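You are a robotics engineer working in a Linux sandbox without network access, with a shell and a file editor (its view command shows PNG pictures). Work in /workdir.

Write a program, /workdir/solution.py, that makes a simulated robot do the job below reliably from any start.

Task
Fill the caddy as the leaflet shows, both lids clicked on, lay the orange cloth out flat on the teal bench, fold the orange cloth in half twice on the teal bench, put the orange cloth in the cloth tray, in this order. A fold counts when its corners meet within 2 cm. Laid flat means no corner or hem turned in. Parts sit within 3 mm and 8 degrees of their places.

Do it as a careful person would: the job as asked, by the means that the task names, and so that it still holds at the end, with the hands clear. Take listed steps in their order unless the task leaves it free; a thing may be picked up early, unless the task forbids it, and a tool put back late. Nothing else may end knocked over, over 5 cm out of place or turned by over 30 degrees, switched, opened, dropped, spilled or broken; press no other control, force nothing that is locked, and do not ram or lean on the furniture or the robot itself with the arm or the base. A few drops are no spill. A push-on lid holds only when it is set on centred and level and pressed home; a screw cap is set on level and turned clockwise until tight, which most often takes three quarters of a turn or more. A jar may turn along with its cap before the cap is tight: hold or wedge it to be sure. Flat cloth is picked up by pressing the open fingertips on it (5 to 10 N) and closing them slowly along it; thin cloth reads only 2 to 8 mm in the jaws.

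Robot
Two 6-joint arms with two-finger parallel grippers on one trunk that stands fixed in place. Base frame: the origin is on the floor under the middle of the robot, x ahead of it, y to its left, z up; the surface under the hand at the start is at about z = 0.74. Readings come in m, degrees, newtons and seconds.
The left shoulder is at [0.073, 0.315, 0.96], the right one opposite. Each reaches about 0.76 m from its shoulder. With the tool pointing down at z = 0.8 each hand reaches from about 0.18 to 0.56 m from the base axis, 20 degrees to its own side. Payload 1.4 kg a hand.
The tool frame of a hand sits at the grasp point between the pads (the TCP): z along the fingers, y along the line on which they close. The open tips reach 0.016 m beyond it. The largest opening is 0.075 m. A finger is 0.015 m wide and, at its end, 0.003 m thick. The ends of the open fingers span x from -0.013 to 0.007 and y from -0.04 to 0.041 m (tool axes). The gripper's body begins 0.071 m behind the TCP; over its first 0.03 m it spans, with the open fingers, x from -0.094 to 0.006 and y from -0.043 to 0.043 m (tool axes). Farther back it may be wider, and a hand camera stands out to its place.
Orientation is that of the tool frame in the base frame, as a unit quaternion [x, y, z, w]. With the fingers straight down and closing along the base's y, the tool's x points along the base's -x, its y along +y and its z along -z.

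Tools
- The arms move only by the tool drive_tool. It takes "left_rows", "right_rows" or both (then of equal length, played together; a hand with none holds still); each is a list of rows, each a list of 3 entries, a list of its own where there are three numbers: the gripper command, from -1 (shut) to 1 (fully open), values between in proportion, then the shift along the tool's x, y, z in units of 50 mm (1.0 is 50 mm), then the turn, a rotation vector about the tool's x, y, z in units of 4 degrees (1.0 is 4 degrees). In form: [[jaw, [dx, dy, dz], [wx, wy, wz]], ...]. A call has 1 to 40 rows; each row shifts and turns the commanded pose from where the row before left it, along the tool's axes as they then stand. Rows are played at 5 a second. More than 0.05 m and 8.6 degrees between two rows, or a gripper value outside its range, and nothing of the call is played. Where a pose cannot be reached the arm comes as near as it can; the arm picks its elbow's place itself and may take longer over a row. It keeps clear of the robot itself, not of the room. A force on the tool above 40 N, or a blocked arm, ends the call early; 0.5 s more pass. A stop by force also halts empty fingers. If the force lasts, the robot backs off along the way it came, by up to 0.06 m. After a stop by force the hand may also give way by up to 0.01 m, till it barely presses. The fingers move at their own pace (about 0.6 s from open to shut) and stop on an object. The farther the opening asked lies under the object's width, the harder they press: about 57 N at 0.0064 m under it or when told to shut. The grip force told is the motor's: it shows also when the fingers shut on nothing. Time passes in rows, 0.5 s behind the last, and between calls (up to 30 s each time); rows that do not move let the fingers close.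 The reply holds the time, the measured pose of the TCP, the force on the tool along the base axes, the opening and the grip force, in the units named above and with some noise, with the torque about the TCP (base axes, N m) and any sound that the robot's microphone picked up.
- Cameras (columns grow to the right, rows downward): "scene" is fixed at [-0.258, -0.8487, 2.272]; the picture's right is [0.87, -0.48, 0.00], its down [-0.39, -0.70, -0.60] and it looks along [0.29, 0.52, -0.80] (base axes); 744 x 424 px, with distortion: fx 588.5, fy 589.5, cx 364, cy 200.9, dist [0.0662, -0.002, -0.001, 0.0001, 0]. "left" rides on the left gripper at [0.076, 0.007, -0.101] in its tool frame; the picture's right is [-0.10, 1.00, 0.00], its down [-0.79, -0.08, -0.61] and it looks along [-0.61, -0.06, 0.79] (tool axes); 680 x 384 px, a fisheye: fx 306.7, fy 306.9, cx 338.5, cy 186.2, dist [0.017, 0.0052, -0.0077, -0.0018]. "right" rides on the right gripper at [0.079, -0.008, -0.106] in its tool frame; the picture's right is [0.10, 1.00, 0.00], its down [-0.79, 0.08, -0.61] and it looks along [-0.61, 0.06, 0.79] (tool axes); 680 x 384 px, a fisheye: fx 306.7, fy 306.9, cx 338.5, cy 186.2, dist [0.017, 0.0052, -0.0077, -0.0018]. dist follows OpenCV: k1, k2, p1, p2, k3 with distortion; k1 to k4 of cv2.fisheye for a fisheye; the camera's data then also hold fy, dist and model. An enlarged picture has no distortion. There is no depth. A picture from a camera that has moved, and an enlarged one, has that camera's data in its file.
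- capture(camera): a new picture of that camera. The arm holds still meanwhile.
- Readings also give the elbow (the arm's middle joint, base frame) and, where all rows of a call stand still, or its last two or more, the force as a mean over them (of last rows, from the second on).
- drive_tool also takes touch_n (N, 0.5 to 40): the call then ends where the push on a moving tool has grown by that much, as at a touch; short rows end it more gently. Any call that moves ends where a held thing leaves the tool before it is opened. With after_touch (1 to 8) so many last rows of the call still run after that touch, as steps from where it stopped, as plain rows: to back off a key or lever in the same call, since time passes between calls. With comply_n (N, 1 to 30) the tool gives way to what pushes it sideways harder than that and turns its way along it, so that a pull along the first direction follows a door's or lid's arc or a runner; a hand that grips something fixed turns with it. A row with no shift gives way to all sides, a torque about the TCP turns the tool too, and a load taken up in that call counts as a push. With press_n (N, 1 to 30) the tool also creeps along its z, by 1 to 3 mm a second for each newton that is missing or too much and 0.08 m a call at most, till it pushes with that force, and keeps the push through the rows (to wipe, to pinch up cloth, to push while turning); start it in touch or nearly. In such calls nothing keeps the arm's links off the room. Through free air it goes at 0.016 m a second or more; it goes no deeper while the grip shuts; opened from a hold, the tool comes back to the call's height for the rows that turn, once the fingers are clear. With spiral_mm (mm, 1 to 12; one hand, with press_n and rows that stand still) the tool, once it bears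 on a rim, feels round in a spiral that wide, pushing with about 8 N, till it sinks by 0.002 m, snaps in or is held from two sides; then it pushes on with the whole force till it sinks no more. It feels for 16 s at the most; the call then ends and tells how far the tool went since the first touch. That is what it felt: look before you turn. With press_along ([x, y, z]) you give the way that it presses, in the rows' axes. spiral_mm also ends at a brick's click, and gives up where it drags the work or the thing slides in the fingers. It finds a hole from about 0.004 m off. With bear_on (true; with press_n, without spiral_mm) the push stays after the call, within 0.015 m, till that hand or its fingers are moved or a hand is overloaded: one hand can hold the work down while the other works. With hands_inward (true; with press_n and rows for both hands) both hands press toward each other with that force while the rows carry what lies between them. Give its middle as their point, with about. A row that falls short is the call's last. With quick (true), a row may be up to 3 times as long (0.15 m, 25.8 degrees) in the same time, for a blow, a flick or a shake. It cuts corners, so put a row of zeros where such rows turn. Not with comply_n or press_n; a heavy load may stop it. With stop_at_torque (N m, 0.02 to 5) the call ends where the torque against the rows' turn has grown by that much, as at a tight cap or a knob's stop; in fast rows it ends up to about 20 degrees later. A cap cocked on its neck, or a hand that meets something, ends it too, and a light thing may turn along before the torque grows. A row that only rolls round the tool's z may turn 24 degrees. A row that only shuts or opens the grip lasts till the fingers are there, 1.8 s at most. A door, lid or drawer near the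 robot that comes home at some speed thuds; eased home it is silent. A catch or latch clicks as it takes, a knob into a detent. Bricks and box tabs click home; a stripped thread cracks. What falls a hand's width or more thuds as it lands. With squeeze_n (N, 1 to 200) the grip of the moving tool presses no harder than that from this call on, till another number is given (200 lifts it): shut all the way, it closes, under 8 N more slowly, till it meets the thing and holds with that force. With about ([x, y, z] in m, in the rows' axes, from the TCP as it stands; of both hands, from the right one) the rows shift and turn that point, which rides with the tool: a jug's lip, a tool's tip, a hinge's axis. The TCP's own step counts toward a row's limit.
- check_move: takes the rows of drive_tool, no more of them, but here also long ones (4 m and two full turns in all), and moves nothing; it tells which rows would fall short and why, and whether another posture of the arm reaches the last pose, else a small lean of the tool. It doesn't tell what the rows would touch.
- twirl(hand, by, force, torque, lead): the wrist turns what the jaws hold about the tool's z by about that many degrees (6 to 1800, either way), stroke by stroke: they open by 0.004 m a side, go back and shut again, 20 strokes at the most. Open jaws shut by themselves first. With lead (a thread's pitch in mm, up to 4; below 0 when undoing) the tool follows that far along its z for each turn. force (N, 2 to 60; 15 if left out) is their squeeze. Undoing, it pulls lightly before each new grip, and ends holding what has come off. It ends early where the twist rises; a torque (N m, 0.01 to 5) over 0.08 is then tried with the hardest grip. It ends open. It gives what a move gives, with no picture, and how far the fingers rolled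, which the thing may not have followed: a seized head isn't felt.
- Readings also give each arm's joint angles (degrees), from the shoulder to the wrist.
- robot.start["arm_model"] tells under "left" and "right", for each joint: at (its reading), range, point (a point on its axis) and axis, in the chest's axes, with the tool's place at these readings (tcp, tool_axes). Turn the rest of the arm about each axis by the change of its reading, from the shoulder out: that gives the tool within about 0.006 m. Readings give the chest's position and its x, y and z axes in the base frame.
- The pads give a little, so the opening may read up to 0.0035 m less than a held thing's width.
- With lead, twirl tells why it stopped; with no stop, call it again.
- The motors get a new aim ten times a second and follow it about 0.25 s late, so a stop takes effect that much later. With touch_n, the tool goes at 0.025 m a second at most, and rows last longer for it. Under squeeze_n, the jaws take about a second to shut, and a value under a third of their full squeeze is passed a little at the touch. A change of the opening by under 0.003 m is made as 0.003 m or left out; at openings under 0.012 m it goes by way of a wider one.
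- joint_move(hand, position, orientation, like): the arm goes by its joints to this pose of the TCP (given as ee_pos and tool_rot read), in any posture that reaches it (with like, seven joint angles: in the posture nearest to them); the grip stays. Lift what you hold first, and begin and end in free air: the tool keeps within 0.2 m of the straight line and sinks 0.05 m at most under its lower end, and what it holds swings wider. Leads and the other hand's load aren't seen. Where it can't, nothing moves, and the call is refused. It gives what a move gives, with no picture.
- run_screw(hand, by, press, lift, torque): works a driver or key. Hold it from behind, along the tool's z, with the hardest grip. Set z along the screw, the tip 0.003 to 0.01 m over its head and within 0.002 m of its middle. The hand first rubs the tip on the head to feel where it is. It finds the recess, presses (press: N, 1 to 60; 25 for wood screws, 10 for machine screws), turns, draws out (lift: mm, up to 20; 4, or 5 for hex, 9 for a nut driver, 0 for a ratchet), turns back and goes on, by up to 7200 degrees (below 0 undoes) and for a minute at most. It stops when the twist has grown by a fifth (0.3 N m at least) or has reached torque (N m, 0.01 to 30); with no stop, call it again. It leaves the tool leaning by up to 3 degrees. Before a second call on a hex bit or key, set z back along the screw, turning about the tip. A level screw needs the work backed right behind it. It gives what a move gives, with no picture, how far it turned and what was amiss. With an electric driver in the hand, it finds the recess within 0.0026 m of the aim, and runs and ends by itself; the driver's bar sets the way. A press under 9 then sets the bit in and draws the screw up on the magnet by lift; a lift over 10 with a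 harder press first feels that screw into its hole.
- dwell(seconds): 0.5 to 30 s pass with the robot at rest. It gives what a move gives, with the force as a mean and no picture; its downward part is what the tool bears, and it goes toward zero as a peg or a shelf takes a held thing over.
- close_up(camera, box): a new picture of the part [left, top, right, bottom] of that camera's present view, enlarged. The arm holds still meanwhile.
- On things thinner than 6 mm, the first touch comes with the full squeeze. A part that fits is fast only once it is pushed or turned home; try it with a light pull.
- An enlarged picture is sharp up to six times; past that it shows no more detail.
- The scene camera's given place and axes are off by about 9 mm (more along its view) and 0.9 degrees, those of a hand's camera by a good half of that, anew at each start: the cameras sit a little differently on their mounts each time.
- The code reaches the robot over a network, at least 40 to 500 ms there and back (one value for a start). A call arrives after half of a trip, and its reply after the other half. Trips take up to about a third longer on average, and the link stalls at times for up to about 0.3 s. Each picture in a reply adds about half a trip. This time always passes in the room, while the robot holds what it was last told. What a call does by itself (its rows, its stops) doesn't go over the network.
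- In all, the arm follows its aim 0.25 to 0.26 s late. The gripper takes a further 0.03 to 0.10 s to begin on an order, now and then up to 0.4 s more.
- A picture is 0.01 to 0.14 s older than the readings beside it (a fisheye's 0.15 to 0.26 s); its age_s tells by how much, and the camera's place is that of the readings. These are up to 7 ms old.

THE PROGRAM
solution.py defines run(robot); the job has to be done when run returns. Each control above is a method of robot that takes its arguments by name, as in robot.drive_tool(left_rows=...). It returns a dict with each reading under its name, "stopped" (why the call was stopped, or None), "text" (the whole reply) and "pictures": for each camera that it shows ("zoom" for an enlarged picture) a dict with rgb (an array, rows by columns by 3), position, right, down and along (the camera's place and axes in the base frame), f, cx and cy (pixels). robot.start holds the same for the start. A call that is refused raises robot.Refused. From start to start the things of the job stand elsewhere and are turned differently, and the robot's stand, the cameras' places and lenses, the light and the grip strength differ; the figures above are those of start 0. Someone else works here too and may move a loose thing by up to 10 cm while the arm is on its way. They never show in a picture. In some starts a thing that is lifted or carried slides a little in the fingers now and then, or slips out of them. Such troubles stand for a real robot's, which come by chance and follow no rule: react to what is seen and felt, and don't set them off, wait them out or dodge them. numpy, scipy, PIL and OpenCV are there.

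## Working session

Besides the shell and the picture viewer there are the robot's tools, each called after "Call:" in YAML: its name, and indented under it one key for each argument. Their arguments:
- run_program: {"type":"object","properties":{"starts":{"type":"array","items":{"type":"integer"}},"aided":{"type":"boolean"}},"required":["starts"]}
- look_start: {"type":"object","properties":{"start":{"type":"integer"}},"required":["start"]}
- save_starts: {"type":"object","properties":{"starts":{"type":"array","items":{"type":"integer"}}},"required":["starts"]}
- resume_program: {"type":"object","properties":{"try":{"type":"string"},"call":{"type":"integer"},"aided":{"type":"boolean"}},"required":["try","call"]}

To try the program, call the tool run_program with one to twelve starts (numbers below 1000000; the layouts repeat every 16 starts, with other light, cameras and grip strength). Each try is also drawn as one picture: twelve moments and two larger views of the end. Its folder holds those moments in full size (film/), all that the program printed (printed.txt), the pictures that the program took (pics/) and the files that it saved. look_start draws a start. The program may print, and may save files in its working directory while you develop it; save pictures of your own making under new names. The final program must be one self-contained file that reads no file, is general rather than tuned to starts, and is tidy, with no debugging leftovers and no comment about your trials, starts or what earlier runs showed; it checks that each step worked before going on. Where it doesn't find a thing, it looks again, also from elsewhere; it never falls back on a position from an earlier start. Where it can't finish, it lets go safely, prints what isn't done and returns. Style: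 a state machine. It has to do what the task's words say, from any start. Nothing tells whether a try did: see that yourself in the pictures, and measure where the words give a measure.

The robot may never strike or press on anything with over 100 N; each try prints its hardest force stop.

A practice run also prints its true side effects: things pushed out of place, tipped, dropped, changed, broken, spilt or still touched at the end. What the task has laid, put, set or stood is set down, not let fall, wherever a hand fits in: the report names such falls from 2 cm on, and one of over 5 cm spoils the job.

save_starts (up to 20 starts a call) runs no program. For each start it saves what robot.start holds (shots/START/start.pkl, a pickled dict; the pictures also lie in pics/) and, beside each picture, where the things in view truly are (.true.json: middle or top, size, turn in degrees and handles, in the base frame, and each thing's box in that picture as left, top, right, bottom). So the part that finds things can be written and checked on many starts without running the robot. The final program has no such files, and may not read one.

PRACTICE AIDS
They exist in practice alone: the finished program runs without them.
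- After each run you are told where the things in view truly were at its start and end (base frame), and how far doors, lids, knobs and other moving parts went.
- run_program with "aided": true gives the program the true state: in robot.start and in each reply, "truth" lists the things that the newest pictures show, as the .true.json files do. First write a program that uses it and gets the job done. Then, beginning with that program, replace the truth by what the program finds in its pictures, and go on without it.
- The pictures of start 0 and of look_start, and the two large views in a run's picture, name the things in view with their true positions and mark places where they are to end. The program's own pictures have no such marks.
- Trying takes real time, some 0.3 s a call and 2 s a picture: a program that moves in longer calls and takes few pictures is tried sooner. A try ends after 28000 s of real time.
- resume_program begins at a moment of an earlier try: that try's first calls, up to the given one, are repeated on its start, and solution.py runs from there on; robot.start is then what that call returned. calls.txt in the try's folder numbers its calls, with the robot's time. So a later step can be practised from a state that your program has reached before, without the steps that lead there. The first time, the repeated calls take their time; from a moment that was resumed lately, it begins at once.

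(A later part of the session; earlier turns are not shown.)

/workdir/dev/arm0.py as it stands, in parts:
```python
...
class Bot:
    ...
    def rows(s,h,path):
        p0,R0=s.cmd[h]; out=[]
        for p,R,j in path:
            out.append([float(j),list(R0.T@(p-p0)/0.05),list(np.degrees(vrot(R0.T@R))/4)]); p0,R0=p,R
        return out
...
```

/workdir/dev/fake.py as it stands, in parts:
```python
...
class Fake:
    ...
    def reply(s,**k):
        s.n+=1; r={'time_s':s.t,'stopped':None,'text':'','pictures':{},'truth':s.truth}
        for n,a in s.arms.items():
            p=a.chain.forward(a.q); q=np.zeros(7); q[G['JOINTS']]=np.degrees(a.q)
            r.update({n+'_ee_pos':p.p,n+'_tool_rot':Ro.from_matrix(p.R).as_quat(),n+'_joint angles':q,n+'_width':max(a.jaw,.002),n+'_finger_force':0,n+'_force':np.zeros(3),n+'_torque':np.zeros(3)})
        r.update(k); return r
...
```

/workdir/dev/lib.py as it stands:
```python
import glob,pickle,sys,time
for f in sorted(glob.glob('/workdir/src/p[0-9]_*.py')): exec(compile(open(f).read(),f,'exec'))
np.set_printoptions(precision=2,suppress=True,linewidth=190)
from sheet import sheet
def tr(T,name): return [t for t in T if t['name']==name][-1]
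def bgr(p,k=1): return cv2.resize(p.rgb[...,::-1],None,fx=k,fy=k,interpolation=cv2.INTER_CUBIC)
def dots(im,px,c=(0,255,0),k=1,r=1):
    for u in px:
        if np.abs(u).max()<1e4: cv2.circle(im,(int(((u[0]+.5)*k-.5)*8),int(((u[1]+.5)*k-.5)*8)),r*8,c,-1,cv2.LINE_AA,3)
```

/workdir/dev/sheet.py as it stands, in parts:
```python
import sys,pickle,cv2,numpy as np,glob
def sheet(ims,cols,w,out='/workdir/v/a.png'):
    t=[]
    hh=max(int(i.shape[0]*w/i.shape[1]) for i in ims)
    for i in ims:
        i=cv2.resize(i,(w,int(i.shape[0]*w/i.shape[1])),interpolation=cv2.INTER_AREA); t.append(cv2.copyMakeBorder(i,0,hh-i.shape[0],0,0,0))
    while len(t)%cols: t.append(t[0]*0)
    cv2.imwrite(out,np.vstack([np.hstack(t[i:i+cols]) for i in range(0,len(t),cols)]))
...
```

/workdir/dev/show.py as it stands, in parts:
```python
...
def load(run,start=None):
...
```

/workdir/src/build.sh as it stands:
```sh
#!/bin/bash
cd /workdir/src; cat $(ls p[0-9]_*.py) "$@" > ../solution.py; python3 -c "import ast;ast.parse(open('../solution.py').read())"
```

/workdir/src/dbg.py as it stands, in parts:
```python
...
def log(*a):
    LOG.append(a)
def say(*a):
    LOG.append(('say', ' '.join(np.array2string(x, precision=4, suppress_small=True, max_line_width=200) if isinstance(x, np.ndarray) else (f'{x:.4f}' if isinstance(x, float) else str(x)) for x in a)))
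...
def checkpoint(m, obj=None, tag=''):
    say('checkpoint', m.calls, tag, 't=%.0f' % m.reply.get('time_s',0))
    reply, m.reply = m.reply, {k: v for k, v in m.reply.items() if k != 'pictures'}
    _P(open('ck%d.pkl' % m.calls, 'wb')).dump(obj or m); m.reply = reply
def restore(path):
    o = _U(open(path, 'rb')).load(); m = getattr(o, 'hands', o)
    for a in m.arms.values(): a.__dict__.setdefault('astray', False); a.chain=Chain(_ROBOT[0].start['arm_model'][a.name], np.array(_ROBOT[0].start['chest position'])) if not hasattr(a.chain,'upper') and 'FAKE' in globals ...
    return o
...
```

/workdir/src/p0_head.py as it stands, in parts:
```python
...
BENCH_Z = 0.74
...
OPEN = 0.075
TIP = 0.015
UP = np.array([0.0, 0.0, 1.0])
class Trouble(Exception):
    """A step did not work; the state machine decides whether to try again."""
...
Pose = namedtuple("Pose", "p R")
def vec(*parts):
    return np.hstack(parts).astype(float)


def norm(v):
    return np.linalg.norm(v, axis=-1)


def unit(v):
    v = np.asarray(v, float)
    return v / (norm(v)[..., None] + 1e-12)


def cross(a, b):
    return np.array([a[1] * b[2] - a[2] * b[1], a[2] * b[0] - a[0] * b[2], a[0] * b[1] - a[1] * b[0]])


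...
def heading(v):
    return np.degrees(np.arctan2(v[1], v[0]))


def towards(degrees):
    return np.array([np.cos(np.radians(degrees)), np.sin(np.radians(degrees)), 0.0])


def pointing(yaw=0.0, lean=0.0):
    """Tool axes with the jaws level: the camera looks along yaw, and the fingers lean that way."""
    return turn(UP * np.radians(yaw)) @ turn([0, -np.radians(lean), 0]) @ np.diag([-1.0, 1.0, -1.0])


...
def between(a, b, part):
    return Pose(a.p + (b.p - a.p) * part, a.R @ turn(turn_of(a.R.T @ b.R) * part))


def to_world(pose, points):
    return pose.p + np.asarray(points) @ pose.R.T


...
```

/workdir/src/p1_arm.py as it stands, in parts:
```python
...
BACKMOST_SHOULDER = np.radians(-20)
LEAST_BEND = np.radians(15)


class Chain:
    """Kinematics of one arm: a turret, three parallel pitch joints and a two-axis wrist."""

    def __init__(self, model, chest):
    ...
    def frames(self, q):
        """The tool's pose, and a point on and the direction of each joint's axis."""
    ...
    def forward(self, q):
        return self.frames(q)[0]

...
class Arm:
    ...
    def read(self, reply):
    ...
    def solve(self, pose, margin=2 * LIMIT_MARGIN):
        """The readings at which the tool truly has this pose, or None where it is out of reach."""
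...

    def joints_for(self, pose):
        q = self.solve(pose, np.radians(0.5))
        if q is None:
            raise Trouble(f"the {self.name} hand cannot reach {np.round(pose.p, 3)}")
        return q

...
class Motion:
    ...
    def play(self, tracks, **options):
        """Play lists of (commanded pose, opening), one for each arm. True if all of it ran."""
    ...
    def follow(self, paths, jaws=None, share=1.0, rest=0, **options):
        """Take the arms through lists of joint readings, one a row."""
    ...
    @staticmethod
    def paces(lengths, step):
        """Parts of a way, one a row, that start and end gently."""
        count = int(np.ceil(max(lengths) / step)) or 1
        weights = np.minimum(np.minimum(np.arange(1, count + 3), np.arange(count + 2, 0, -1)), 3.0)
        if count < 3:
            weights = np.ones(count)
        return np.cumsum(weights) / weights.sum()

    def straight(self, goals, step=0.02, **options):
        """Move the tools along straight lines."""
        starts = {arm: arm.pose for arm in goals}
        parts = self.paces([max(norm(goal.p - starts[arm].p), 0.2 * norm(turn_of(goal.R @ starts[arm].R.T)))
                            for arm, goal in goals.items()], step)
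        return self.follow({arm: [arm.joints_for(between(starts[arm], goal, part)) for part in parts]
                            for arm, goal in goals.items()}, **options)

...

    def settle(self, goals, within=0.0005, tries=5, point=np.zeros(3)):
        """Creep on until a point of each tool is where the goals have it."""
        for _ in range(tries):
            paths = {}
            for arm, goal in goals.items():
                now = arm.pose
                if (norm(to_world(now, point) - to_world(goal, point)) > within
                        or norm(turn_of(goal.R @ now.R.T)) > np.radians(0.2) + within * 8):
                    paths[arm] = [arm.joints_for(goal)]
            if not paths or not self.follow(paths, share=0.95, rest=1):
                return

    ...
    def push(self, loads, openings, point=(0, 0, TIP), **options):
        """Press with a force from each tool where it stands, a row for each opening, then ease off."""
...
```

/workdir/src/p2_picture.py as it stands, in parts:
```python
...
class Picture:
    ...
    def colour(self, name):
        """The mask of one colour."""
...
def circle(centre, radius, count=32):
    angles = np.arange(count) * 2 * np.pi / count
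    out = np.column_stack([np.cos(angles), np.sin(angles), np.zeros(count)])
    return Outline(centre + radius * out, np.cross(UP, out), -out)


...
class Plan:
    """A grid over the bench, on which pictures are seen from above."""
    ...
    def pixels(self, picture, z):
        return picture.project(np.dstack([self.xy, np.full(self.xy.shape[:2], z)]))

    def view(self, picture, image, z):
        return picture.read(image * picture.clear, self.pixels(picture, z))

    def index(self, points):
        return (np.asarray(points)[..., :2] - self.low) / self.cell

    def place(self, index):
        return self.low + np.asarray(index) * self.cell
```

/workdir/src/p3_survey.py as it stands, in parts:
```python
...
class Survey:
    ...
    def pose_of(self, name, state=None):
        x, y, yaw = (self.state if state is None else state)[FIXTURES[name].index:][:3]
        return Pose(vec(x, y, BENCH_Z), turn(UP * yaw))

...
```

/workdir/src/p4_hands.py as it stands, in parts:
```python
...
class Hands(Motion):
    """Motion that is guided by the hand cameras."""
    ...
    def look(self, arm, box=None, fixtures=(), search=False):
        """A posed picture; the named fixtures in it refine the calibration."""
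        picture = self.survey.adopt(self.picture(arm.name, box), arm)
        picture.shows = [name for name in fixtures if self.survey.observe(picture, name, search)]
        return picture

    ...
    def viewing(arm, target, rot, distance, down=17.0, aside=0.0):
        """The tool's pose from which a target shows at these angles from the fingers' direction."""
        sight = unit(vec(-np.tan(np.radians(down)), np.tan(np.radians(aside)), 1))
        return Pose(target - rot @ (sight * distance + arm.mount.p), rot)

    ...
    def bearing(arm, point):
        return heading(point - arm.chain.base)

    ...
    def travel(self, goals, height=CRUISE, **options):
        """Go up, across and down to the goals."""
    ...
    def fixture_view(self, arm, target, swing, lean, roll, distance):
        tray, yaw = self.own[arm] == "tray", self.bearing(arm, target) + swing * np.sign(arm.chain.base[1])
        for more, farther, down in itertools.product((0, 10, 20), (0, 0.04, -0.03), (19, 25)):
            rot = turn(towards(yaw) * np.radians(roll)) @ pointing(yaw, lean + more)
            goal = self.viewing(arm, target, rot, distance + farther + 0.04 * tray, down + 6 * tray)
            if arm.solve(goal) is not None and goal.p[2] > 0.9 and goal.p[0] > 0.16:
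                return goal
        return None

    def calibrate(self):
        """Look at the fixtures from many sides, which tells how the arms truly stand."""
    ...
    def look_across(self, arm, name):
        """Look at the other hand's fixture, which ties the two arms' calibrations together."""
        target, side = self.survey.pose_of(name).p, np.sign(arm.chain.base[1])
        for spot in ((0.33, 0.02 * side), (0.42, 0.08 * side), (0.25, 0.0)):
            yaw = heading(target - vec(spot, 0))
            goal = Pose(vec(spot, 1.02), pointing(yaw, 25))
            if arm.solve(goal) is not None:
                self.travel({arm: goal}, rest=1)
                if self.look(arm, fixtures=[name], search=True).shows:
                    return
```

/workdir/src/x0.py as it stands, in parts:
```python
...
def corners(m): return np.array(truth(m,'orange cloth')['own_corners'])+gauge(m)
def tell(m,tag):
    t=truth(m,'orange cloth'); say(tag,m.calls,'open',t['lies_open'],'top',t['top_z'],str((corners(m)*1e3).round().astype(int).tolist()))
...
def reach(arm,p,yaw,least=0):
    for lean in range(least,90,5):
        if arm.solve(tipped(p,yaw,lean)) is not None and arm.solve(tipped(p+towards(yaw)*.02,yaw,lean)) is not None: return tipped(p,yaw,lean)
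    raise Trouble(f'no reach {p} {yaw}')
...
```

```bash
cd /workdir/src; python3 - <<'E'
s=open('p1_arm.py').read()
s=s.replace("LEAST_BEND = np.radians(15)\n","""LEAST_BEND = np.radians(15)
HAND_BALLS = np.array([(0, 0, 0), (-0.044, 0.035, -0.08), (-0.044, -0.035, -0.08), (-0.044, 0, -0.166),
                       (0.078, 0, -0.115)])
BALL_RADII = np.array([0.045, 0.055, 0.055, 0.065, 0.042, 0.07, 0.06, 0.06])
PLATFORM_EDGE = np.array([0.16, 0.87])
""")
s=s.replace("""    def joints_for(self, pose):
""","""    def balls(self, q):
        \"\"\"The middles of balls that enclose hand and forearm.\"\"\"
        pose, points, _ = self.chain.frames(q)
        return np.vstack([to_world(pose, HAND_BALLS), points[3] + np.outer([0, 0.25, 0.5], points[2] - points[3])])

    def comfortable(self, pose, fence=None, sag=0.0):
        \"\"\"Whether a pose is well in reach, clear of the robot's platform and behind a fence (point, normal).\"\"\"
        q = self.solve(pose)
        if q is None:
            return False
        balls = self.balls(q) - UP * sag
        return (np.all(norm(np.maximum(balls[:, ::2] - PLATFORM_EDGE, 0)) > BALL_RADII)
                and (fence is None or np.all((balls - fence[0]) @ fence[1] > BALL_RADII + 0.008)))

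    def joints_for(self, pose):
""")
a=s.index("    def straight(self"); b=s.index("    def settle(self")
s=s[:a]+'''    def through(self, ways, step, **options):
        """Move at an even pace through lists of joint readings, equally many for each arm."""
        knots = {arm: np.array([arm.q, *way]) for arm, way in ways.items()}
        lengths = [np.maximum(norm(np.diff([arm.chain.forward(q).p for q in way], axis=0)),
                              0.25 * np.abs(np.diff(way, axis=0)).max(1)) for arm, way in knots.items()]
        marks = vec(0, np.cumsum(np.max(lengths, 0) + 1e-6))
        parts = self.paces(marks[-1], step) * marks[-1]
        return self.follow({arm: np.column_stack([np.interp(parts, marks, joint) for joint in way.T])
                            for arm, way in knots.items()}, **options)

    def straight(self, goals, step=0.02, **options):
        """Move the tools along straight lines, cutting past what is out of reach on the way."""
        ways = {}
        for arm, goal in goals.items():
            way = [arm.solve(between(arm.pose, goal, part), 0.01) for part in np.arange(1, 8) / 8]
            way = [arm.q, *way, arm.joints_for(goal)]
            known = [i for i, q in enumerate(way) if q is not None]
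            ways[arm] = np.column_stack([np.interp(range(1, 9), known, joint)
                                         for joint in np.array([way[i] for i in known]).T])
        return self.through(ways, step, **options)

    def swing(self, goals, step=0.04, **options):
        """Move the tools by turning each joint evenly."""
        return self.through({arm: [arm.joints_for(goal)] for arm, goal in goals.items()}, step, **options)

'''+s[b:]
s=s.replace("def paces(lengths, step):","def paces(length, step):").replace("np.ceil(max(lengths) / step)","np.ceil(length / step)")
open('p1_arm.py','w').write(s)
s=open('p4_hands.py').read()
s=s.replace("if arm.solve(goal) is not None and goal.p[2] > 0.9 and goal.p[0] > 0.16:","if goal.p[2] > 0.9 and arm.comfortable(goal):")
s=s.replace("            if arm.solve(goal) is not None:\n                self.travel","            if arm.comfortable(goal):\n                self.travel")
open('p4_hands.py','w').write(s)
E
cat > x3.py <<'E'
CLOTH=.28
ZONE=Plan((0.14,-0.55),(0.8,0.5),0.002)
SIDEWAYS=vec(0,1,0)
TRIES=sorted(itertools.product(range(-90,91,10),range(-12,85,4)),key=lambda t:np.hypot(t[0],1.3*t[1])+(30 if t[1]<0 else 0))
def layout(robot):
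    c=np.array([t for t in robot.start['truth'] if t['name']=='orange cloth'][0]['own_corners'])
    return int(np.argmin([np.abs(np.array([t for t in _js(s) if t['name']=='orange cloth'][0]['own_corners'])-c).sum() for s in range(16)]))
def _js(s):
    import json; return json.load(open(f'/workdir/shots/{s}/pics/000_scene.true.json'))['things']
def site(m):
    return vec(np.clip(m.survey.pose_of('caddy').p[0]-.05,.41,.43),m.survey.pose_of('tray').p[1]+.30,BENCH_Z)
def fences(tips):
    if len(tips)<2: return dict.fromkeys(tips)
    (a,p),(b,q)=sorted(tips.items(),key=lambda t:t[0].name); n=unit(unit((p-q)*[1,1,0])+SIDEWAYS*.7)
    return {a:((p+q)/2,n),b:((p+q)/2,-n)}
def hold(arm,tip,yaw,lean=0,fence=None,sag=0.):
    for dy,dl in TRIES:
        g=tipped(tip,yaw+dy,lean+dl)
        if arm.comfortable(g,fence,sag): return g
    raise Trouble(f'no stance {arm.name} {tip}')
def sweep(m,ways,step=.015,**o):
    knots={a:np.array([vec(*stance(a)[:2])]+[vec(*w) for w in way]) for a,way in ways.items()}
    out={a:[] for a in ways}
    for i in range(len(next(iter(ways.values())))):
        n=int(max(norm(k[i+1,:3]-k[i,:3]) for k in knots.values())/.04)+1
        for f in np.arange(1,n+1)/n:
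            at={a:k[i]+(k[i+1]-k[i])*f for a,k in knots.items()}; fence=fences({a:r[:3] for a,r in at.items()})
            for a,r in at.items(): out[a].append(a.joints_for(hold(a,r[:3],r[3],0,fence[a])))
    ok=m.through(out,step,**o)
    if not ok: say('sweep cut',m.reply['stopped'],re.findall(r'out of reach.*',m.reply['text']))
    return ok
def pinch(m,pts,opening=.05,force=6,rows=10):
    fence=fences({a:vec(p[:2],BENCH_Z) for a,(p,_) in pts.items()})
    goals={a:hold(a,vec(p[:2],BENCH_Z+.001),yaw,0,fence[a],.03) for a,(p,yaw) in pts.items()}
    st={a:stance(a,g) for a,g in goals.items()}
    m.travel({a:hold(a,st[a][0]+UP*.08,*st[a][1:],fence[a]) for a,g in goals.items()},height=.84,jaws=opening)
    m.straight(goals,.01,rest=1); m.settle(goals,.002,2)
    ok=m.push({a:-UP*force for a in goals},[opening]*4+list(np.linspace(opening,0,rows+1)[1:])+[0]*2)
    if not ok: say('cut',m.reply['stopped'],re.findall(r'out of reach.*',m.reply['text']),[a.width for a in goals]); m.push({a:-UP*force for a in goals},[0]*5)
    for a,g in goals.items(): say(' pinch',a.name,m.calls,'%.0f %.0f'%st[a][1:],'w %.1f'%(a.width*1e3),'miss',((a.pose.p-g.p)*1e3).round())
def stance(arm,pose=None):
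    pose=pose or arm.pose; R=pose.R; yaw=heading(cross(R[:,1],UP)); lean=np.degrees(np.arctan2(R[:,2]@towards(yaw),-R[2,2]))
    return to_world(pose,vec(.006*np.clip(lean/10,0,1),0,TIP)),yaw,lean
def tipped(p,yaw,lean):
    R=pointing(yaw,lean); return Pose(p-R@vec(.006*np.clip(lean/10,0,1),0,TIP),R)
def watch(m,arm,target):
    s=np.sign(arm.chain.base[1]); b=m.bearing(arm,target)
    for lean,dist,yaw in itertools.product((5,10,15,20,25,30),(.44,.40),(-s*55,-s*70,-s*40)):
        g=m.viewing(arm,target,pointing(yaw,lean),dist,down=24)
        if arm.comfortable(g,(target,SIDEWAYS*s)): return g
    raise Trouble('no view')
def see(m,target,tag=''):
    m.travel({a:watch(m,a,target) for a in (m.left,m.right)},height=.88,rest=1,jaws=OPEN)
    P=[m.look(a) for a in (m.left,m.right)]
    if 'FAKE' in globals():
        q=site(m)+.14*np.array([[1,1,0],[1,-1,0],[-1,-1,0],[-1,1,0.]]) if tag!='heap' else corners(m)*[1,1,0]+UP*.74
        if tag=='folded': q[:2,0]-=.14
        return np.vstack([np.linspace(q[i],q[i-1],100) for i in range(4)])[:,:2],q
    orange=np.max([ZONE.view(p,p.colour('orange'),BENCH_Z+.002) for p in P],0)>.5
    bare=np.max([ZONE.view(p,p.colour('teal')|p.colour('blue'),BENCH_Z+.002) for p in P],0)>.5
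    mask=np.uint8(orange&~bare)
    c=max(cv2.findContours(mask,cv2.RETR_EXTERNAL,cv2.CHAIN_APPROX_NONE)[0],key=cv2.contourArea)
    outline=ZONE.place(c[:,0,::-1]); hull=ZONE.place(cv2.convexHull(c)[:,0,::-1])
    idx=np.array(list(itertools.combinations(range(len(hull)),4))); q=hull[idx]
    d1,d2=q[:,2]-q[:,0],q[:,3]-q[:,1]; quad=q[np.abs(d1[:,0]*d2[:,1]-d1[:,1]*d2[:,0]).argmax()]
    area=cv2.contourArea(c)*ZONE.cell**2
    log('see',m.calls,tag,outline,quad,corners(m)); tell(m,tag); say('  area %.2f'%(area/CLOTH**2),'sides',(norm(quad-np.roll(quad,1,0))*1e3).round())
    return outline,np.column_stack([quad,[BENCH_Z]*4])
def inward(outline,c,r=.04):
    near=outline[norm(outline-c[:2])<r]; return unit(vec(near.mean(0)-c[:2],0))
def pair(quad,side):
    o=np.argsort(quad[:,0]*side)[2:]; return sorted(quad[o],key=lambda p:-p[1])
def tips(m): return [stance(a)[0] for a in (m.left,m.right)]
def spread(m,outline,quad,side,turn_in=40):
    L,R=m.left,m.right; s=site(m); a,b=pair(quad,side); yaws=(-turn_in,turn_in)
    pinch(m,{arm:(c+inward(outline,c)*.018,y) for arm,c,y in zip((L,R),(a,b),yaws)})
    ta,tb=tips(m); half=norm(ta-tb)/2; Y=SIDEWAYS
    def both(*ws): return {arm:[(p+Y*h*k,y) for p,h in ws] for arm,k,y in zip((L,R),(1,-1),yaws)}
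    top=vec(s[:2],1.05)
    sweep(m,{L:[(ta+UP*.05,yaws[0]),(top+Y*half,yaws[0])],R:[(tb+UP*.05,yaws[1]),(top-Y*half,yaws[1])]},.02); rec=[]
    while half<.132:
        half=min(half+.008,.132); sweep(m,both((top,half)),.02,rest=1); ta,tb=tips(m)
        rec.append('%.0f/%.0f %.0f %.0f'%(half*1e3,norm(ta-tb)*500,L.force[1],R.force[1]))
        if half-norm(ta-tb)/2>.005: break
    half=norm(ta-tb)/2-.003; say('  half',rec)
    X=vec(side,0,0)
    sweep(m,both((vec(s[:2],1.03)-X*.13,half),(vec(s[:2],.985)-X*.13,half),(vec(s[:2],.80)+X*.07,half),(vec(s[:2],.748)+X*.13,half)),.015,rest=1)
    say('  laid',L.width,R.width); release(m,(L,R))
def release(m,arms,opening=.045):
    m.play({a:[(a.told,opening)]*3 for a in arms})
    sweep(m,{a:[(stance(a)[0]+UP*.06,stance(a)[1])] for a in arms},.015)
def arc(t,e,y,h): return [((t+e)/2+(t-e)/2*np.cos(a)+UP*(h*np.sin(a)+.012*a/np.pi),y) for a in np.linspace(0,np.pi,9)[1:]]
def fold1(m,outline,quad,turn_in,inside,opening,side):
    L,R=m.left,m.right; far,near=pair(quad,side),pair(quad,-side); yaws=(-turn_in,turn_in); mid=quad.mean(0)
    pinch(m,{arm:(c+unit(mid-c)*inside,y) for arm,c,y in zip((L,R),far,yaws)},opening,6,10)
    ways={arm:arc(stance(arm)[0],n+unit(mid-n)*inside,y,.10) for arm,n,y in zip((L,R),near,yaws)}
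    sweep(m,ways,.012,rest=1); say('  ends',[(w[-1][0]*1e3).round().tolist() for w in ways.values()])
    for a in (L,R): m.look(a)
    tell(m,'held'); release(m,(L,R))
def work(robot):
    if 'FAKE' in globals(): k=FAKE; m=restore('/workdir/runs/018_start%d/'%k+CK[k])
    elif robot.start['time_s']>1: k=[k for k in CK if abs(restore('/workdir/runs/018_start%d/'%k+CK[k]).left.chain.forward(restore('/workdir/runs/018_start%d/'%k+CK[k]).left.q).p-robot.start['left_ee_pos']).max()<.002][0]; m=restore('/workdir/runs/018_start%d/'%k+CK[k])
    else: k=layout(robot); m=Hands(robot); m.calibrate(); checkpoint(m); m.truth={**{t['name']:t for t in robot.start['truth'] if 'centre' in t},**m.truth}
    o,q=see(m,site(m),'heap'); spread(m,o,q,-1); checkpoint(m)
    o,q=see(m,site(m),'one'); spread(m,o,q,1,10); checkpoint(m)
    o,q=see(m,site(m),'two'); checkpoint(m)
    fold1(m,o,q,*{0:(0,.018,.05,1),2:(40,.018,.05,1),4:(40,.018,.05,-1),8:(0,.018,.05,-1),12:(40,.012,.04,1),15:(40,.012,.04,-1)}[k]); checkpoint(m)
    see(m,site(m),'folded')
import glob as _g
CK={k:_g.glob('/workdir/runs/018_start%d/ck*.pkl'%k)[0].split('/')[-1] for k in (0,2,4,8,12,15)}
E
./build.sh dbg.py x0.py x3.py; cd ../dev; for k in 0 2 4 8 12 15; do c=$(ls ../runs/018_start$k/ck* | sed 's/.*ck//;s/.pkl//'); K=$k python3 fake.py 018_start$k $c; grep pinch /tmp/fake/say.txt | cut -d' ' -f5,6 | tr '\n' ';'; echo; done
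```

```text
calls 58 t 133
-70 40;70 36;-10 12;10 16;0 12;0 16;
UNREACHABLE 38 right [ 0.58537645 -0.15957631  0.89379694]
UNREACHABLE 38 right [ 0.58519711 -0.15964286  0.89724159]
calls 58 t 130
-70 44;60 36;-10 16;10 8;-40 16;40 8;
calls 59 t 132
-70 48;60 32;-10 16;10 12;-40 0;40 0;
calls 55 t 129
-70 40;60 28;-10 16;10 12;0 0;0 0;
calls 56 t 130
-60 36;60 32;-10 24;10 8;-40 24;40 8;
UNREACHABLE 37 right [ 0.59387601 -0.10577468  0.86634756]
UNREACHABLE 52 right [ 0.58285901 -0.11547086  0.78961616]
calls 57 t 134
-70 36;60 36;-10 8;10 12;-40 4;40 0;
```

Call:
run_program:
  starts: [0,2,4,8,12,15]
  aided: true

```text
start 0: the program ran to its end; ended at 245 s after 96 calls; force stops 0; side effects: none; picture: runs/021_start0/film.png
truly, at the start (base frame, m): blue pump dispenser middle [0.301, 0.291, 0.777], turned 115.0 degrees; white swab tube middle [0.367, 0.352, 0.779], turned 116.0 degrees; yellow cleaner dropper middle [0.385, 0.423, 0.785], turned -160.0 degrees; red dust blower middle [0.371, 0.285, 0.79], turned 88.0 degrees; steel dispenser lid middle [0.235, 0.328, 0.747], turned -95.0 degrees; green tube lid middle [0.36, 0.19, 0.747], turned -172.0 degrees; orange cloth middle [0.378, -0.047, 0.756], its own corners [[0.403, -0.012, 0.741], [0.451, -0.062, 0.741], [0.28, -0.117, 0.741], [0.263, 0.033, 0.743]], 31% lying open; teal bench top [0.49, 0.1, 0.74], turned -90.0 degrees; cloth tray top [0.385, -0.3, 0.744], turned -90.0 degrees; cleaning caddy middle [0.485, 0.36, 0.753], turned -90.0 degrees; cloth tray middle [0.385, -0.3, 0.752], turned -90.0 degrees
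truly, at the end (base frame, m): blue pump dispenser middle [0.301, 0.291, 0.777], turned 115.0 degrees; white swab tube middle [0.367, 0.352, 0.779], turned 116.0 degrees; yellow cleaner dropper middle [0.385, 0.423, 0.785], turned -160.0 degrees; red dust blower middle [0.371, 0.285, 0.79], turned 88.0 degrees; steel dispenser lid middle [0.235, 0.328, 0.747], turned -95.0 degrees; green tube lid middle [0.36, 0.19, 0.747], turned -172.0 degrees; orange cloth middle [0.431, -0.034, 0.753], its own corners [[0.467, -0.119, 0.75], [0.399, -0.077, 0.741], [0.409, 0.038, 0.754], [0.377, 0.045, 0.74]], 20% lying open; teal bench top [0.49, 0.1, 0.74], turned -90.0 degrees; cloth tray top [0.385, -0.3, 0.744], turned -90.0 degrees; cloth tray middle [0.385, -0.3, 0.752], turned -90.0 degrees; cleaning caddy middle [0.485, 0.36, 0.753], turned -90.0 degrees

start 2: the program ran to its end; ended at 218 s after 91 calls; force stops 0; side effects: none; picture: runs/021_start2/film.png
truly, at the start (base frame, m): blue pump dispenser middle [0.413, 0.322, 0.777], turned -68.0 degrees; white swab tube middle [0.389, 0.248, 0.779], turned -22.0 degrees; yellow cleaner dropper middle [0.452, 0.469, 0.785], turned -152.0 degrees; red dust blower middle [0.48, 0.157, 0.79], turned -32.0 degrees; steel dispenser lid middle [0.352, 0.42, 0.747], turned -159.0 degrees; green tube lid middle [0.309, 0.345, 0.747], turned 142.0 degrees; orange cloth middle [0.433, -0.058, 0.758], its own corners [[0.456, -0.034, 0.741], [0.484, -0.102, 0.741], [0.317, -0.062, 0.741], [0.383, 0.083, 0.742]], 31% lying open; teal bench top [0.54, 0.05, 0.74], turned -90.0 degrees; cloth tray top [0.435, -0.35, 0.744], turned -90.0 degrees; cleaning caddy middle [0.535, 0.31, 0.753], turned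 -90.0 degrees; cloth tray middle [0.435, -0.35, 0.752], turned -90.0 degrees; leaflet middle [0.71, 0.327, 0.873], turned -91.0 degrees
truly, at the end (base frame, m): blue pump dispenser middle [0.413, 0.322, 0.777], turned -68.0 degrees; white swab tube middle [0.389, 0.248, 0.779], turned -22.0 degrees; yellow cleaner dropper middle [0.452, 0.469, 0.785], turned -152.0 degrees; red dust blower middle [0.48, 0.157, 0.79], turned -32.0 degrees; steel dispenser lid middle [0.352, 0.42, 0.747], turned -159.0 degrees; green tube lid middle [0.309, 0.345, 0.747], turned 142.0 degrees; orange cloth middle [0.363, 0.003, 0.749], its own corners [[0.35, 0.153, 0.747], [0.328, -0.093, 0.76], [0.302, -0.13, 0.744], [0.336, 0.142, 0.741]], 33% lying open; teal bench top [0.54, 0.05, 0.74], turned -90.0 degrees; cloth tray top [0.435, -0.35, 0.744], turned -90.0 degrees; cloth tray middle [0.435, -0.35, 0.752], turned -90.0 degrees; cleaning caddy middle [0.535, 0.31, 0.753], turned -90.0 degrees

start 4: the program ran to its end; ended at 224 s after 85 calls; force stops 0; side effects: none; picture: runs/021_start4/film.png
truly, at the start (base frame, m): blue pump dispenser middle [0.353, 0.221, 0.777], turned -99.0 degrees; white swab tube middle [0.337, 0.405, 0.779], turned -62.0 degrees; yellow cleaner dropper middle [0.336, 0.497, 0.785], turned -129.0 degrees; red dust blower middle [0.235, 0.38, 0.79], turned -4.0 degrees; steel dispenser lid middle [0.251, 0.295, 0.747], turned -146.0 degrees; green tube lid middle [0.488, 0.452, 0.747], turned 153.0 degrees; orange cloth middle [0.409, -0.073, 0.757], its own corners [[0.433, -0.067, 0.741], [0.447, -0.13, 0.74], [0.293, -0.056, 0.741], [0.367, 0.072, 0.742]], 31% lying open; teal bench top [0.49, 0.05,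 0.74], turned -90.0 degrees; cloth tray top [0.385, -0.35, 0.744], turned -90.0 degrees; cleaning caddy middle [0.485, 0.31, 0.753], turned -90.0 degrees; cloth tray middle [0.385, -0.35, 0.752], turned -90.0 degrees; leaflet middle [0.649, 0.372, 0.873], turned -93.0 degrees
truly, at the end (base frame, m): blue pump dispenser middle [0.353, 0.221, 0.777], turned -99.0 degrees; white swab tube middle [0.337, 0.405, 0.779], turned -62.0 degrees; red dust blower middle [0.235, 0.38, 0.79], turned -4.0 degrees; steel dispenser lid middle [0.251, 0.295, 0.747], turned -146.0 degrees; green tube lid middle [0.488, 0.452, 0.747], turned 153.0 degrees; orange cloth middle [0.544, -0.038, 0.748], its own corners [[0.546, 0.062, 0.741], [0.562, -0.166, 0.741], [0.576, -0.144, 0.746], [0.552, 0.062, 0.754]], 37% lying open; teal bench top [0.49, 0.05, 0.74], turned -90.0 degrees; cloth tray top [0.385, -0.35, 0.744], turned -90.0 degrees; cloth tray middle [0.385, -0.35, 0.752], turned -90.0 degrees; cleaning caddy middle [0.485, 0.31, 0.753], turned -90.0 degrees

start 8: the program ran to its end; ended at 229 s after 89 calls; force stops 0; side effects: none; picture: runs/021_start8/film.png
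truly, at the start (base frame, m): blue pump dispenser middle [0.388, 0.235, 0.777], turned -68.0 degrees; white swab tube middle [0.254, 0.307, 0.779], turned 134.0 degrees; yellow cleaner dropper middle [0.346, 0.366, 0.785], turned -122.0 degrees; red dust blower middle [0.467, 0.152, 0.79], turned 127.0 degrees; steel dispenser lid middle [0.299, 0.154, 0.747], turned 71.0 degrees; green tube lid middle [0.482, 0.479, 0.747], turned 112.0 degrees; orange cloth middle [0.379, -0.032, 0.758], its own corners [[0.409, -0.001, 0.741], [0.431, -0.084, 0.74], [0.26, -0.059, 0.741], [0.309, 0.101, 0.743]], 31% lying open; teal bench top [0.49, 0.05, 0.74], turned -90.0 degrees; cloth tray top [0.385, -0.35, 0.744], turned -90.0 degrees; cleaning caddy middle [0.485, 0.31, 0.753], turned -90.0 degrees; cloth tray middle [0.385, -0.35, 0.752], turned -90.0 degrees; leaflet middle [0.674, 0.42, 0.873], turned -92.0 degrees
truly, at the end (base frame, m): blue pump dispenser middle [0.388, 0.235, 0.777], turned -68.0 degrees; white swab tube middle [0.254, 0.307, 0.779], turned 134.0 degrees; yellow cleaner dropper middle [0.346, 0.366, 0.785], turned -122.0 degrees; red dust blower middle [0.467, 0.152, 0.79], turned 127.0 degrees; steel dispenser lid middle [0.299, 0.154, 0.747], turned 71.0 degrees; green tube lid middle [0.482, 0.479, 0.747], turned 112.0 degrees; orange cloth middle [0.554, -0.07, 0.748], its own corners [[0.58, 0.05, 0.741], [0.578, -0.109, 0.75], [0.57, -0.153, 0.757], [0.552, 0.064, 0.742]], 30% lying open; teal bench top [0.49, 0.05, 0.74], turned -90.0 degrees; cloth tray top [0.385, -0.35, 0.744], turned -90.0 degrees; cloth tray middle [0.385, -0.35, 0.752], turned -90.0 degrees; cleaning caddy middle [0.485, 0.31, 0.753], turned -90.0 degrees

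start 12: the program ran to its end; ended at 222 s after 90 calls; force stops 0; side effects: none; picture: runs/021_start12/film.png
truly, at the start (base frame, m): blue pump dispenser middle [0.287, 0.403, 0.777], turned 1.0 degrees; white swab tube middle [0.476, 0.091, 0.779], turned -144.0 degrees; yellow cleaner dropper middle [0.287, 0.254, 0.785], turned 0.0 degrees; red dust blower middle [0.446, 0.199, 0.79], turned -69.0 degrees; steel dispenser lid middle [0.358, 0.328, 0.747], turned -155.0 degrees; green tube lid middle [0.465, 0.405, 0.747], turned 152.0 degrees; orange cloth middle [0.415, -0.126, 0.756], its own corners [[0.437, -0.106, 0.749], [0.487, -0.173, 0.74], [0.288, -0.174, 0.741], [0.343, 0.011, 0.742]], 33% lying open; teal bench top [0.54, 0.0, 0.74], turned -90.0 degrees; cloth tray top [0.435, -0.4, 0.744], turned -90.0 degrees; cleaning caddy middle [0.535, 0.26, 0.753], turned -90.0 degrees; cloth tray middle [0.435, -0.4, 0.752], turned -90.0 degrees
truly, at the end (base frame, m): white swab tube middle [0.476, 0.091, 0.779], turned -144.0 degrees; yellow cleaner dropper middle [0.287, 0.254, 0.785], turned 0.0 degrees; red dust blower middle [0.446, 0.199, 0.79], turned -69.0 degrees; orange cloth middle [0.341, -0.059, 0.746], its own corners [[0.353, 0.077, 0.755], [0.311, -0.216, 0.751], [0.317, -0.208, 0.741], [0.342, 0.089, 0.741]], 36% lying open; teal bench top [0.54, 0.0, 0.74], turned -90.0 degrees; cloth tray top [0.435, -0.4, 0.744], turned -90.0 degrees; cloth tray middle [0.435, -0.4, 0.752], turned -90.0 degrees; cleaning caddy middle [0.535, 0.26, 0.753], turned -90.0 degrees

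start 15: the program ran to its end; ended at 214 s after 82 calls; force stops 0; side effects: none; picture: runs/021_start15/film.png
truly, at the start (base frame, m): blue pump dispenser middle [0.392, 0.356, 0.777], turned -26.0 degrees; white swab tube middle [0.351, 0.418, 0.779], turned 91.0 degrees; yellow cleaner dropper middle [0.483, 0.571, 0.785], turned 5.0 degrees; red dust blower middle [0.448, 0.204, 0.79], turned -113.0 degrees; steel dispenser lid middle [0.279, 0.338, 0.747], turned -62.0 degrees; green tube lid middle [0.328, 0.493, 0.747], turned 177.0 degrees; orange cloth middle [0.458, -0.008, 0.756], its own corners [[0.499, 0.055, 0.741], [0.535, -0.02, 0.741], [0.359, -0.071, 0.741], [0.341, 0.103, 0.743]], 34% lying open; teal bench top [0.49, 0.1, 0.74], turned -90.0 degrees; cloth tray top [0.385, -0.3, 0.744], turned -90.0 degrees; cleaning caddy middle [0.485, 0.36, 0.753], turned -90.0 degrees; cloth tray middle [0.385, -0.3, 0.752], turned -90.0 degrees; leaflet middle [0.68, 0.434, 0.873], turned -91.0 degrees
truly, at the end (base frame, m): blue pump dispenser middle [0.392, 0.356, 0.777], turned -26.0 degrees; white swab tube middle [0.351, 0.418, 0.779], turned 91.0 degrees; yellow cleaner dropper middle [0.483, 0.571, 0.785], turned 5.0 degrees; red dust blower middle [0.51, 0.209, 0.761], turned -91.0 degrees; steel dispenser lid middle [0.279, 0.338, 0.747], turned -62.0 degrees; green tube lid middle [0.328, 0.493, 0.747], turned 177.0 degrees; orange cloth middle [0.529, 0.002, 0.75], its own corners [[0.578, 0.12, 0.743], [0.586, -0.02, 0.747], [0.571, -0.088, 0.761], [0.573, 0.1, 0.761]], 30% lying open; teal bench top [0.49, 0.1, 0.74], turned -90.0 degrees; cloth tray top [0.385, -0.3, 0.744], turned -90.0 degrees;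 cloth tray middle [0.385, -0.3, 0.752], turned -90.0 degrees; cleaning caddy middle [0.485, 0.36, 0.753], turned -90.0 degrees
```

```bash
cd /workdir/dev; cat > seen.py <<'E'
from show import *
import sys
run=int(sys.argv[1]); rows=[]
for d in sorted(glob.glob('/workdir/runs/%03d_start*'%run),key=lambda s:int(s.split('start')[1])):
    s=d.split('start')[1]
    if len(sys.argv)>3 and s not in sys.argv[3].split(','): continue
    LOG,calls,P=load(run,s); row=[]
    for e in LOG:
        if e[0]=='see':
            n=e[1]; c=(e[4].min(0)+e[4].max(0))/2; pl=Plan(c-.19,c+.19,.38/int(sys.argv[2])); ps=[P[k] for k in (n-1,n) if k in P]
            ims=[p.read(p.rgb,pl.pixels(p,.742)) for p in ps]; w=[p.read(p.clear,pl.pixels(p,.742))>.99 for p in ps]
            im=np.uint8(np.where(w[-1][...,None],ims[-1],ims[0]))[...,::-1].copy()
            for u in pl.index(e[4]): cv2.drawMarker(im,(int(u[1]),int(u[0])),(0,0,0),cv2.MARKER_TILTED_CROSS,7)
            for i,q in enumerate(e[5]): u=pl.index(q); cv2.circle(im,(int(u[1]),int(u[0])),3,[(255,0,0),(0,255,0),(0,0,255),(255,255,255)][i],1)
            im=im[::-1,::-1][:int(sys.argv[2]),:int(sys.argv[2])].copy(); cv2.putText(im,f'{s} {e[2]} {n}',(3,14),0,.5,(0,255,255),1); row.append(im)
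    rows.append(row)
W=int(sys.argv[2]); m=max(map(len,rows)); rows=[np.hstack(r+[np.zeros((W,W,3),np.uint8)]*(m-len(r))) for r in rows]
out=np.vstack(rows)
if m<=4 and len(rows)>3: out=np.hstack([np.vstack(h+[np.zeros_like(rows[0])]*((len(rows)+1)//2-len(h))) for h in (rows[:(len(rows)+1)//2],rows[(len(rows)+1)//2:])])
cv2.imwrite('/workdir/v/a.png',out)
E
python3 seen.py 21 240; cd ../runs;  for d in 021_*; do echo == $d; grep -v checkpoint $d/say.txt | cut -c1-150; done
```

```text
== 021_start0
heap 33 open 0.3100 top 0.7970 [[406, -11, 741], [454, -61, 741], [283, -116, 741], [266, 34, 743]]
  area 0.37 sides [180. 172. 119. 187.]
cut stopped in row 11 (left hand): the held thing left the tool; the commanded pose is now the measured one [] [0.0133, 0.0153]
 pinch left 40 -60 32 w 1.7 miss [-0. -4.  2.]
 pinch right 40 60 32 w 0.0 miss [-5. -4. -2.]
  half ['84/84 2 -2', '92/93 3 2', '100/100 -2 -1', '108/106 -3 3', '116/115 -2 2', '124/125 -3 2', '132/131 -3 2', '132/133 -2 3']
  laid 0.0017 0.0000
one 57 open 0.3700 top 0.7860 [[561, 143, 741], [392, 0, 741], [539, 207, 741], [295, 148, 765]]
  area 0.45 sides [180. 240. 180. 146.]
 pinch left 62 -50 36 w 1.9 miss [-5. -4.  1.]
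 pinch right 62 40 40 w 2.0 miss [-2.  4. -1.]
  half ['80/79 2 -2', '88/88 -1 -2', '96/95 2 -3', '104/104 -0 -2', '112/112 -2 3', '120/119 -3 1', '128/125 -4 3', '132/129 -3 4']
  laid 0.0019 0.0022
two 79 open 0.4100 top 0.7700 [[531, -112, 741], [405, -79, 741], [580, 133, 741], [385, 54, 742]]
  area 0.50 sides [139. 215. 267. 194.]
 pinch left 85 0 16 w 8.3 miss [-4. -3.  1.]
 pinch right 85 0 24 w 3.7 miss [-0.  8. -2.]
  ends [[400.0, 42.0, 752.0], [427.0, -74.0, 752.0]]
held 90 open 0.1900 top 0.7960 [[455, -119, 745], [402, -75, 741], [417, 36, 756], [385, 50, 740]]
folded 96 open 0.2000 top 0.7990 [[470, -118, 750], [402, -76, 741], [412, 39, 754], [380, 46, 740]]
  area 0.22 sides [192.  80. 196.  72.]
== 021_start12
heap 35 open 0.3300 top 0.8070 [[428, -110, 749], [478, -177, 740], [279, -178, 741], [334, 7, 742]]
  area 0.38 sides [200. 201.  84. 202.]
 pinch left 41 -60 36 w 1.7 miss [-3. -4.  2.]
 pinch right 41 60 28 w 2.0 miss [ 7. -2.  1.]
  half ['91/91 -3 -1', '99/97 -5 -1', '107/107 -5 -1', '115/114 1 1', '123/121 -4 2', '131/124 -4 3']
  laid 0.0017 0.0020
one 56 open 0.7900 top 0.7720 [[531, 4, 741], [568, -256, 753], [273, -245, 741], [285, 35, 742]]
  area 0.93 sides [278. 283. 252. 282.]
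 pinch left 62 -20 24 w 2.9 miss [-4. -7. -0.]
 pinch right 62 10 8 w 2.6 miss [-10.   7.  -3.]
  half ['116/111 2 3', '124/116 -7 4']
  laid 0.0026 0.0026
two 73 open 0.7900 top 0.7730 [[546, 32, 741], [558, -234, 747], [314, -222, 741], [323, 64, 742]]
  area 0.95 sides [303. 267. 235. 274.]
cut stopped in row 13 (left hand): the held thing left the tool; the commanded pose is now the measured one [] [0.0035, 0.0035]
 pinch left 80 -40 28 w 2.3 miss [-18.   8.   3.]
 pinch right 80 40 16 w 1.7 miss [-8.  8. -2.]
  ends [[329.0, 54.0, 752.0], [301.0, -230.0, 752.0]]
held 84 open 0.3200 top 0.7810 [[320, 30, 752], [308, -209, 764], [313, -224, 741], [328, 68, 744]]
folded 90 open 0.3600 top 0.7660 [[344, 73, 755], [302, -220, 751], [308, -212, 741], [333, 85, 741]]
  area 0.41 sides [303. 109. 284. 128.]
== 021_start15
heap 34 open 0.3400 top 0.8000 [[489, 57, 741], [525, -18, 741], [349, -69, 741], [331, 105, 743]]
  area 0.41 sides [193. 211.  95. 172.]
cut stopped in row 13 (left hand): the held thing left the tool; the commanded pose is now the measured one [] [0.0048, 0.0048]
 pinch left 41 -60 36 w 1.8 miss [-2.  2.  2.]
 pinch right 41 60 32 w 2.8 miss [ 4. -3. -0.]
  half ['93/93 2 -3', '101/97 -2 2', '109/101 -0 5']
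  laid 0.0018 0.0028
one 53 open 0.6200 top 0.7700 [[556, 76, 746], [540, -61, 767], [274, -92, 746], [286, 108, 742]]
  area 0.75 sides [215. 277. 176. 266.]
 pinch left 58 -50 48 w 2.4 miss [-2. -5.  1.]
 pinch right 58 50 36 w 4.2 miss [-3.  4. -1.]
  half ['76/71 0 3']
  laid 0.0022 0.0040
two 68 open 0.6700 top 0.7750 [[561, 101, 750], [575, -29, 758], [301, -132, 741], [293, 137, 741]]
  area 0.81 sides [275. 273. 170. 262.]
 pinch left 72 -40 8 w 1.6 miss [-7. -7.  1.]
 pinch right 72 40 0 w 2.4 miss [-6.  5. -2.]
  ends [[556.0, 89.0, 752.0], [566.0, -68.0, 752.0]]
held 76 open 0.2900 top 0.7950 [[569, 122, 741], [576, -20, 749], [549, -74, 755], [552, 101, 763]]
folded 82 open 0.3000 top 0.7800 [[568, 122, 743], [576, -18, 747], [561, -86, 761], [563, 102, 761]]
  area 0.31 sides [205. 112. 171. 121.]
== 021_start2
heap 37 open 0.3100 top 0.8050 [[449, -37, 741], [477, -105, 741], [310, -65, 741], [376, 80, 742]]
  area 0.35 sides [188. 177.  87. 202.]
 pinch left 43 -70 36 w 2.2 miss [0. 2. 1.]
 pinch right 43 60 32 w 3.0 miss [6. 1. 2.]
  half ['86/87 4 -1', '94/93 -3 -0', '102/101 3 -1', '110/107 -5 -1', '118/110 -5 3']
  laid 0.0022 0.0020
one 57 open 0.6800 top 0.7730 [[495, 36, 741], [566, -190, 750], [268, -156, 741], [286, 71, 744]]
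  area 0.83 sides [243. 244. 234. 295.]
cut stopped in row 12 (right hand): the held thing left the tool; the commanded pose is now the measured one [] [0.0088, 0.0085]
 pinch left 64 -20 24 w 3.0 miss [ -5. -10.   1.]
 pinch right 64 0 8 w 1.8 miss [-4. -3. -4.]
  half ['108/104 3 -1', '116/108 -5 4']
  laid 0.0030 0.0018
two 75 open 0.7400 top 0.7720 [[546, 84, 743], [569, -169, 741], [292, -118, 743], [329, 137, 744]]
  area 0.87 sides [252. 278. 220. 280.]
 pinch left 81 -40 28 w 2.5 miss [-5. -9. -0.]
 pinch right 81 50 24 w 2.7 miss [-11.   7.  -3.]
  ends [[344.0, 119.0, 752.0], [308.0, -105.0, 752.0]]
held 85 open 0.3000 top 0.7800 [[361, 140, 750], [312, -90, 760], [293, -122, 741], [329, 139, 741]]
folded 91 open 0.3300 top 0.7770 [[343, 150, 747], [321, -96, 760], [295, -133, 744], [329, 139, 741]]
  area 0.36 sides [261. 113. 261. 115.]
== 021_start4
heap 33 open 0.3100 top 0.8060 [[433, -68, 741], [447, -131, 740], [293, -57, 741], [367, 71, 742]]
  area 0.36 sides [186. 170. 109. 182.]
cut stopped in row 13 (left hand): the held thing left the tool; the commanded pose is now the measured one [] [0.002, 0.0049]
 pinch left 40 -70 36 w 2.0 miss [0. 2. 1.]
 pinch right 40 60 24 w 2.5 miss [ 7. -4. -1.]
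  half ['88/87 -3 2', '96/94 3 -1', '104/102 -4 2', '112/105 -4 3']
  laid 0.0020 0.0025
one 53 open 0.6900 top 0.7810 [[546, 5, 741], [562, -204, 749], [305, -127, 741], [289, 68, 741]]
  area 0.82 sides [228. 299. 211. 288.]
 pinch left 59 -30 32 w 2.0 miss [-1. -5.  0.]
 pinch right 59 -10 8 w 2.2 miss [-0.  1. -2.]
  half ['100/98 3 -2', '108/102 1 4']
  laid 0.0020 0.0022
two 70 open 0.7600 top 0.7820 [[548, 69, 741], [569, -166, 741], [326, -128, 741], [302, 127, 741]]
  area 0.89 sides [247. 292. 218. 289.]
 pinch left 75 -40 12 w 2.0 miss [-6. -7.  0.]
 pinch right 75 40 4 w 2.3 miss [ 4.  2. -1.]
  ends [[570.0, 45.0, 752.0], [559.0, -151.0, 752.0]]
held 79 open 0.3300 top 0.7790 [[543, 65, 741], [562, -167, 740], [568, -145, 746], [569, 60, 749]]
folded 85 open 0.3700 top 0.7820 [[546, 61, 741], [562, -167, 741], [576, -145, 746], [552, 61, 754]]
  area 0.42 sides [273. 125. 194. 150.]
== 021_start8
heap 37 open 0.3100 top 0.8050 [[415, -3, 741], [437, -86, 740], [266, -61, 741], [315, 99, 743]]
  area 0.35 sides [175. 191.  93. 186.]
 pinch left 41 -70 36 w 2.5 miss [ 1. -0.  1.]
 pinch right 41 60 28 w 3.8 miss [ 5. -0. -1.]
  half ['81/81 3 -0', '89/89 -3 1', '97/95 -4 -0', '105/104 -3 2', '113/106 1 4']
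  laid 0.0018 0.0028
one 55 open 0.6100 top 0.7740 [[554, 22, 740], [559, -151, 746], [278, -157, 741], [297, 69, 743]]
  area 0.72 sides [243. 268. 188. 271.]
 pinch left 61 -40 40 w 2.0 miss [-3. -7.  0.]
 pinch right 61 40 36 w 2.8 miss [-5.  5. -3.]
  half ['83/78 -3 1', '91/81 2 1']
  laid 0.0020 0.0025
two 72 open 0.7000 top 0.7780 [[580, 44, 741], [573, -113, 772], [313, -153, 756], [282, 73, 745]]
  area 0.85 sides [244. 293. 194. 297.]
cut stopped in row 13 (right hand): the held thing left the tool; the commanded pose is now the measured one [] [0.0049, 0.0041]
 pinch left 78 0 0 w 2.0 miss [  1. -11.   1.]
 pinch right 78 0 0 w 2.0 miss [ 5.  7. -1.]
  ends [[563.0, 28.0, 752.0], [561.0, -146.0, 752.0]]
held 83 open 0.2700 top 0.8130 [[585, 48, 741], [583, -112, 751], [569, -139, 773], [560, 34, 747]]
folded 89 open 0.3000 top 0.7800 [[586, 48, 741], [584, -111, 750], [576, -155, 757], [558, 62, 742]]
  area 0.35 sides [216. 116. 239. 137.]
```

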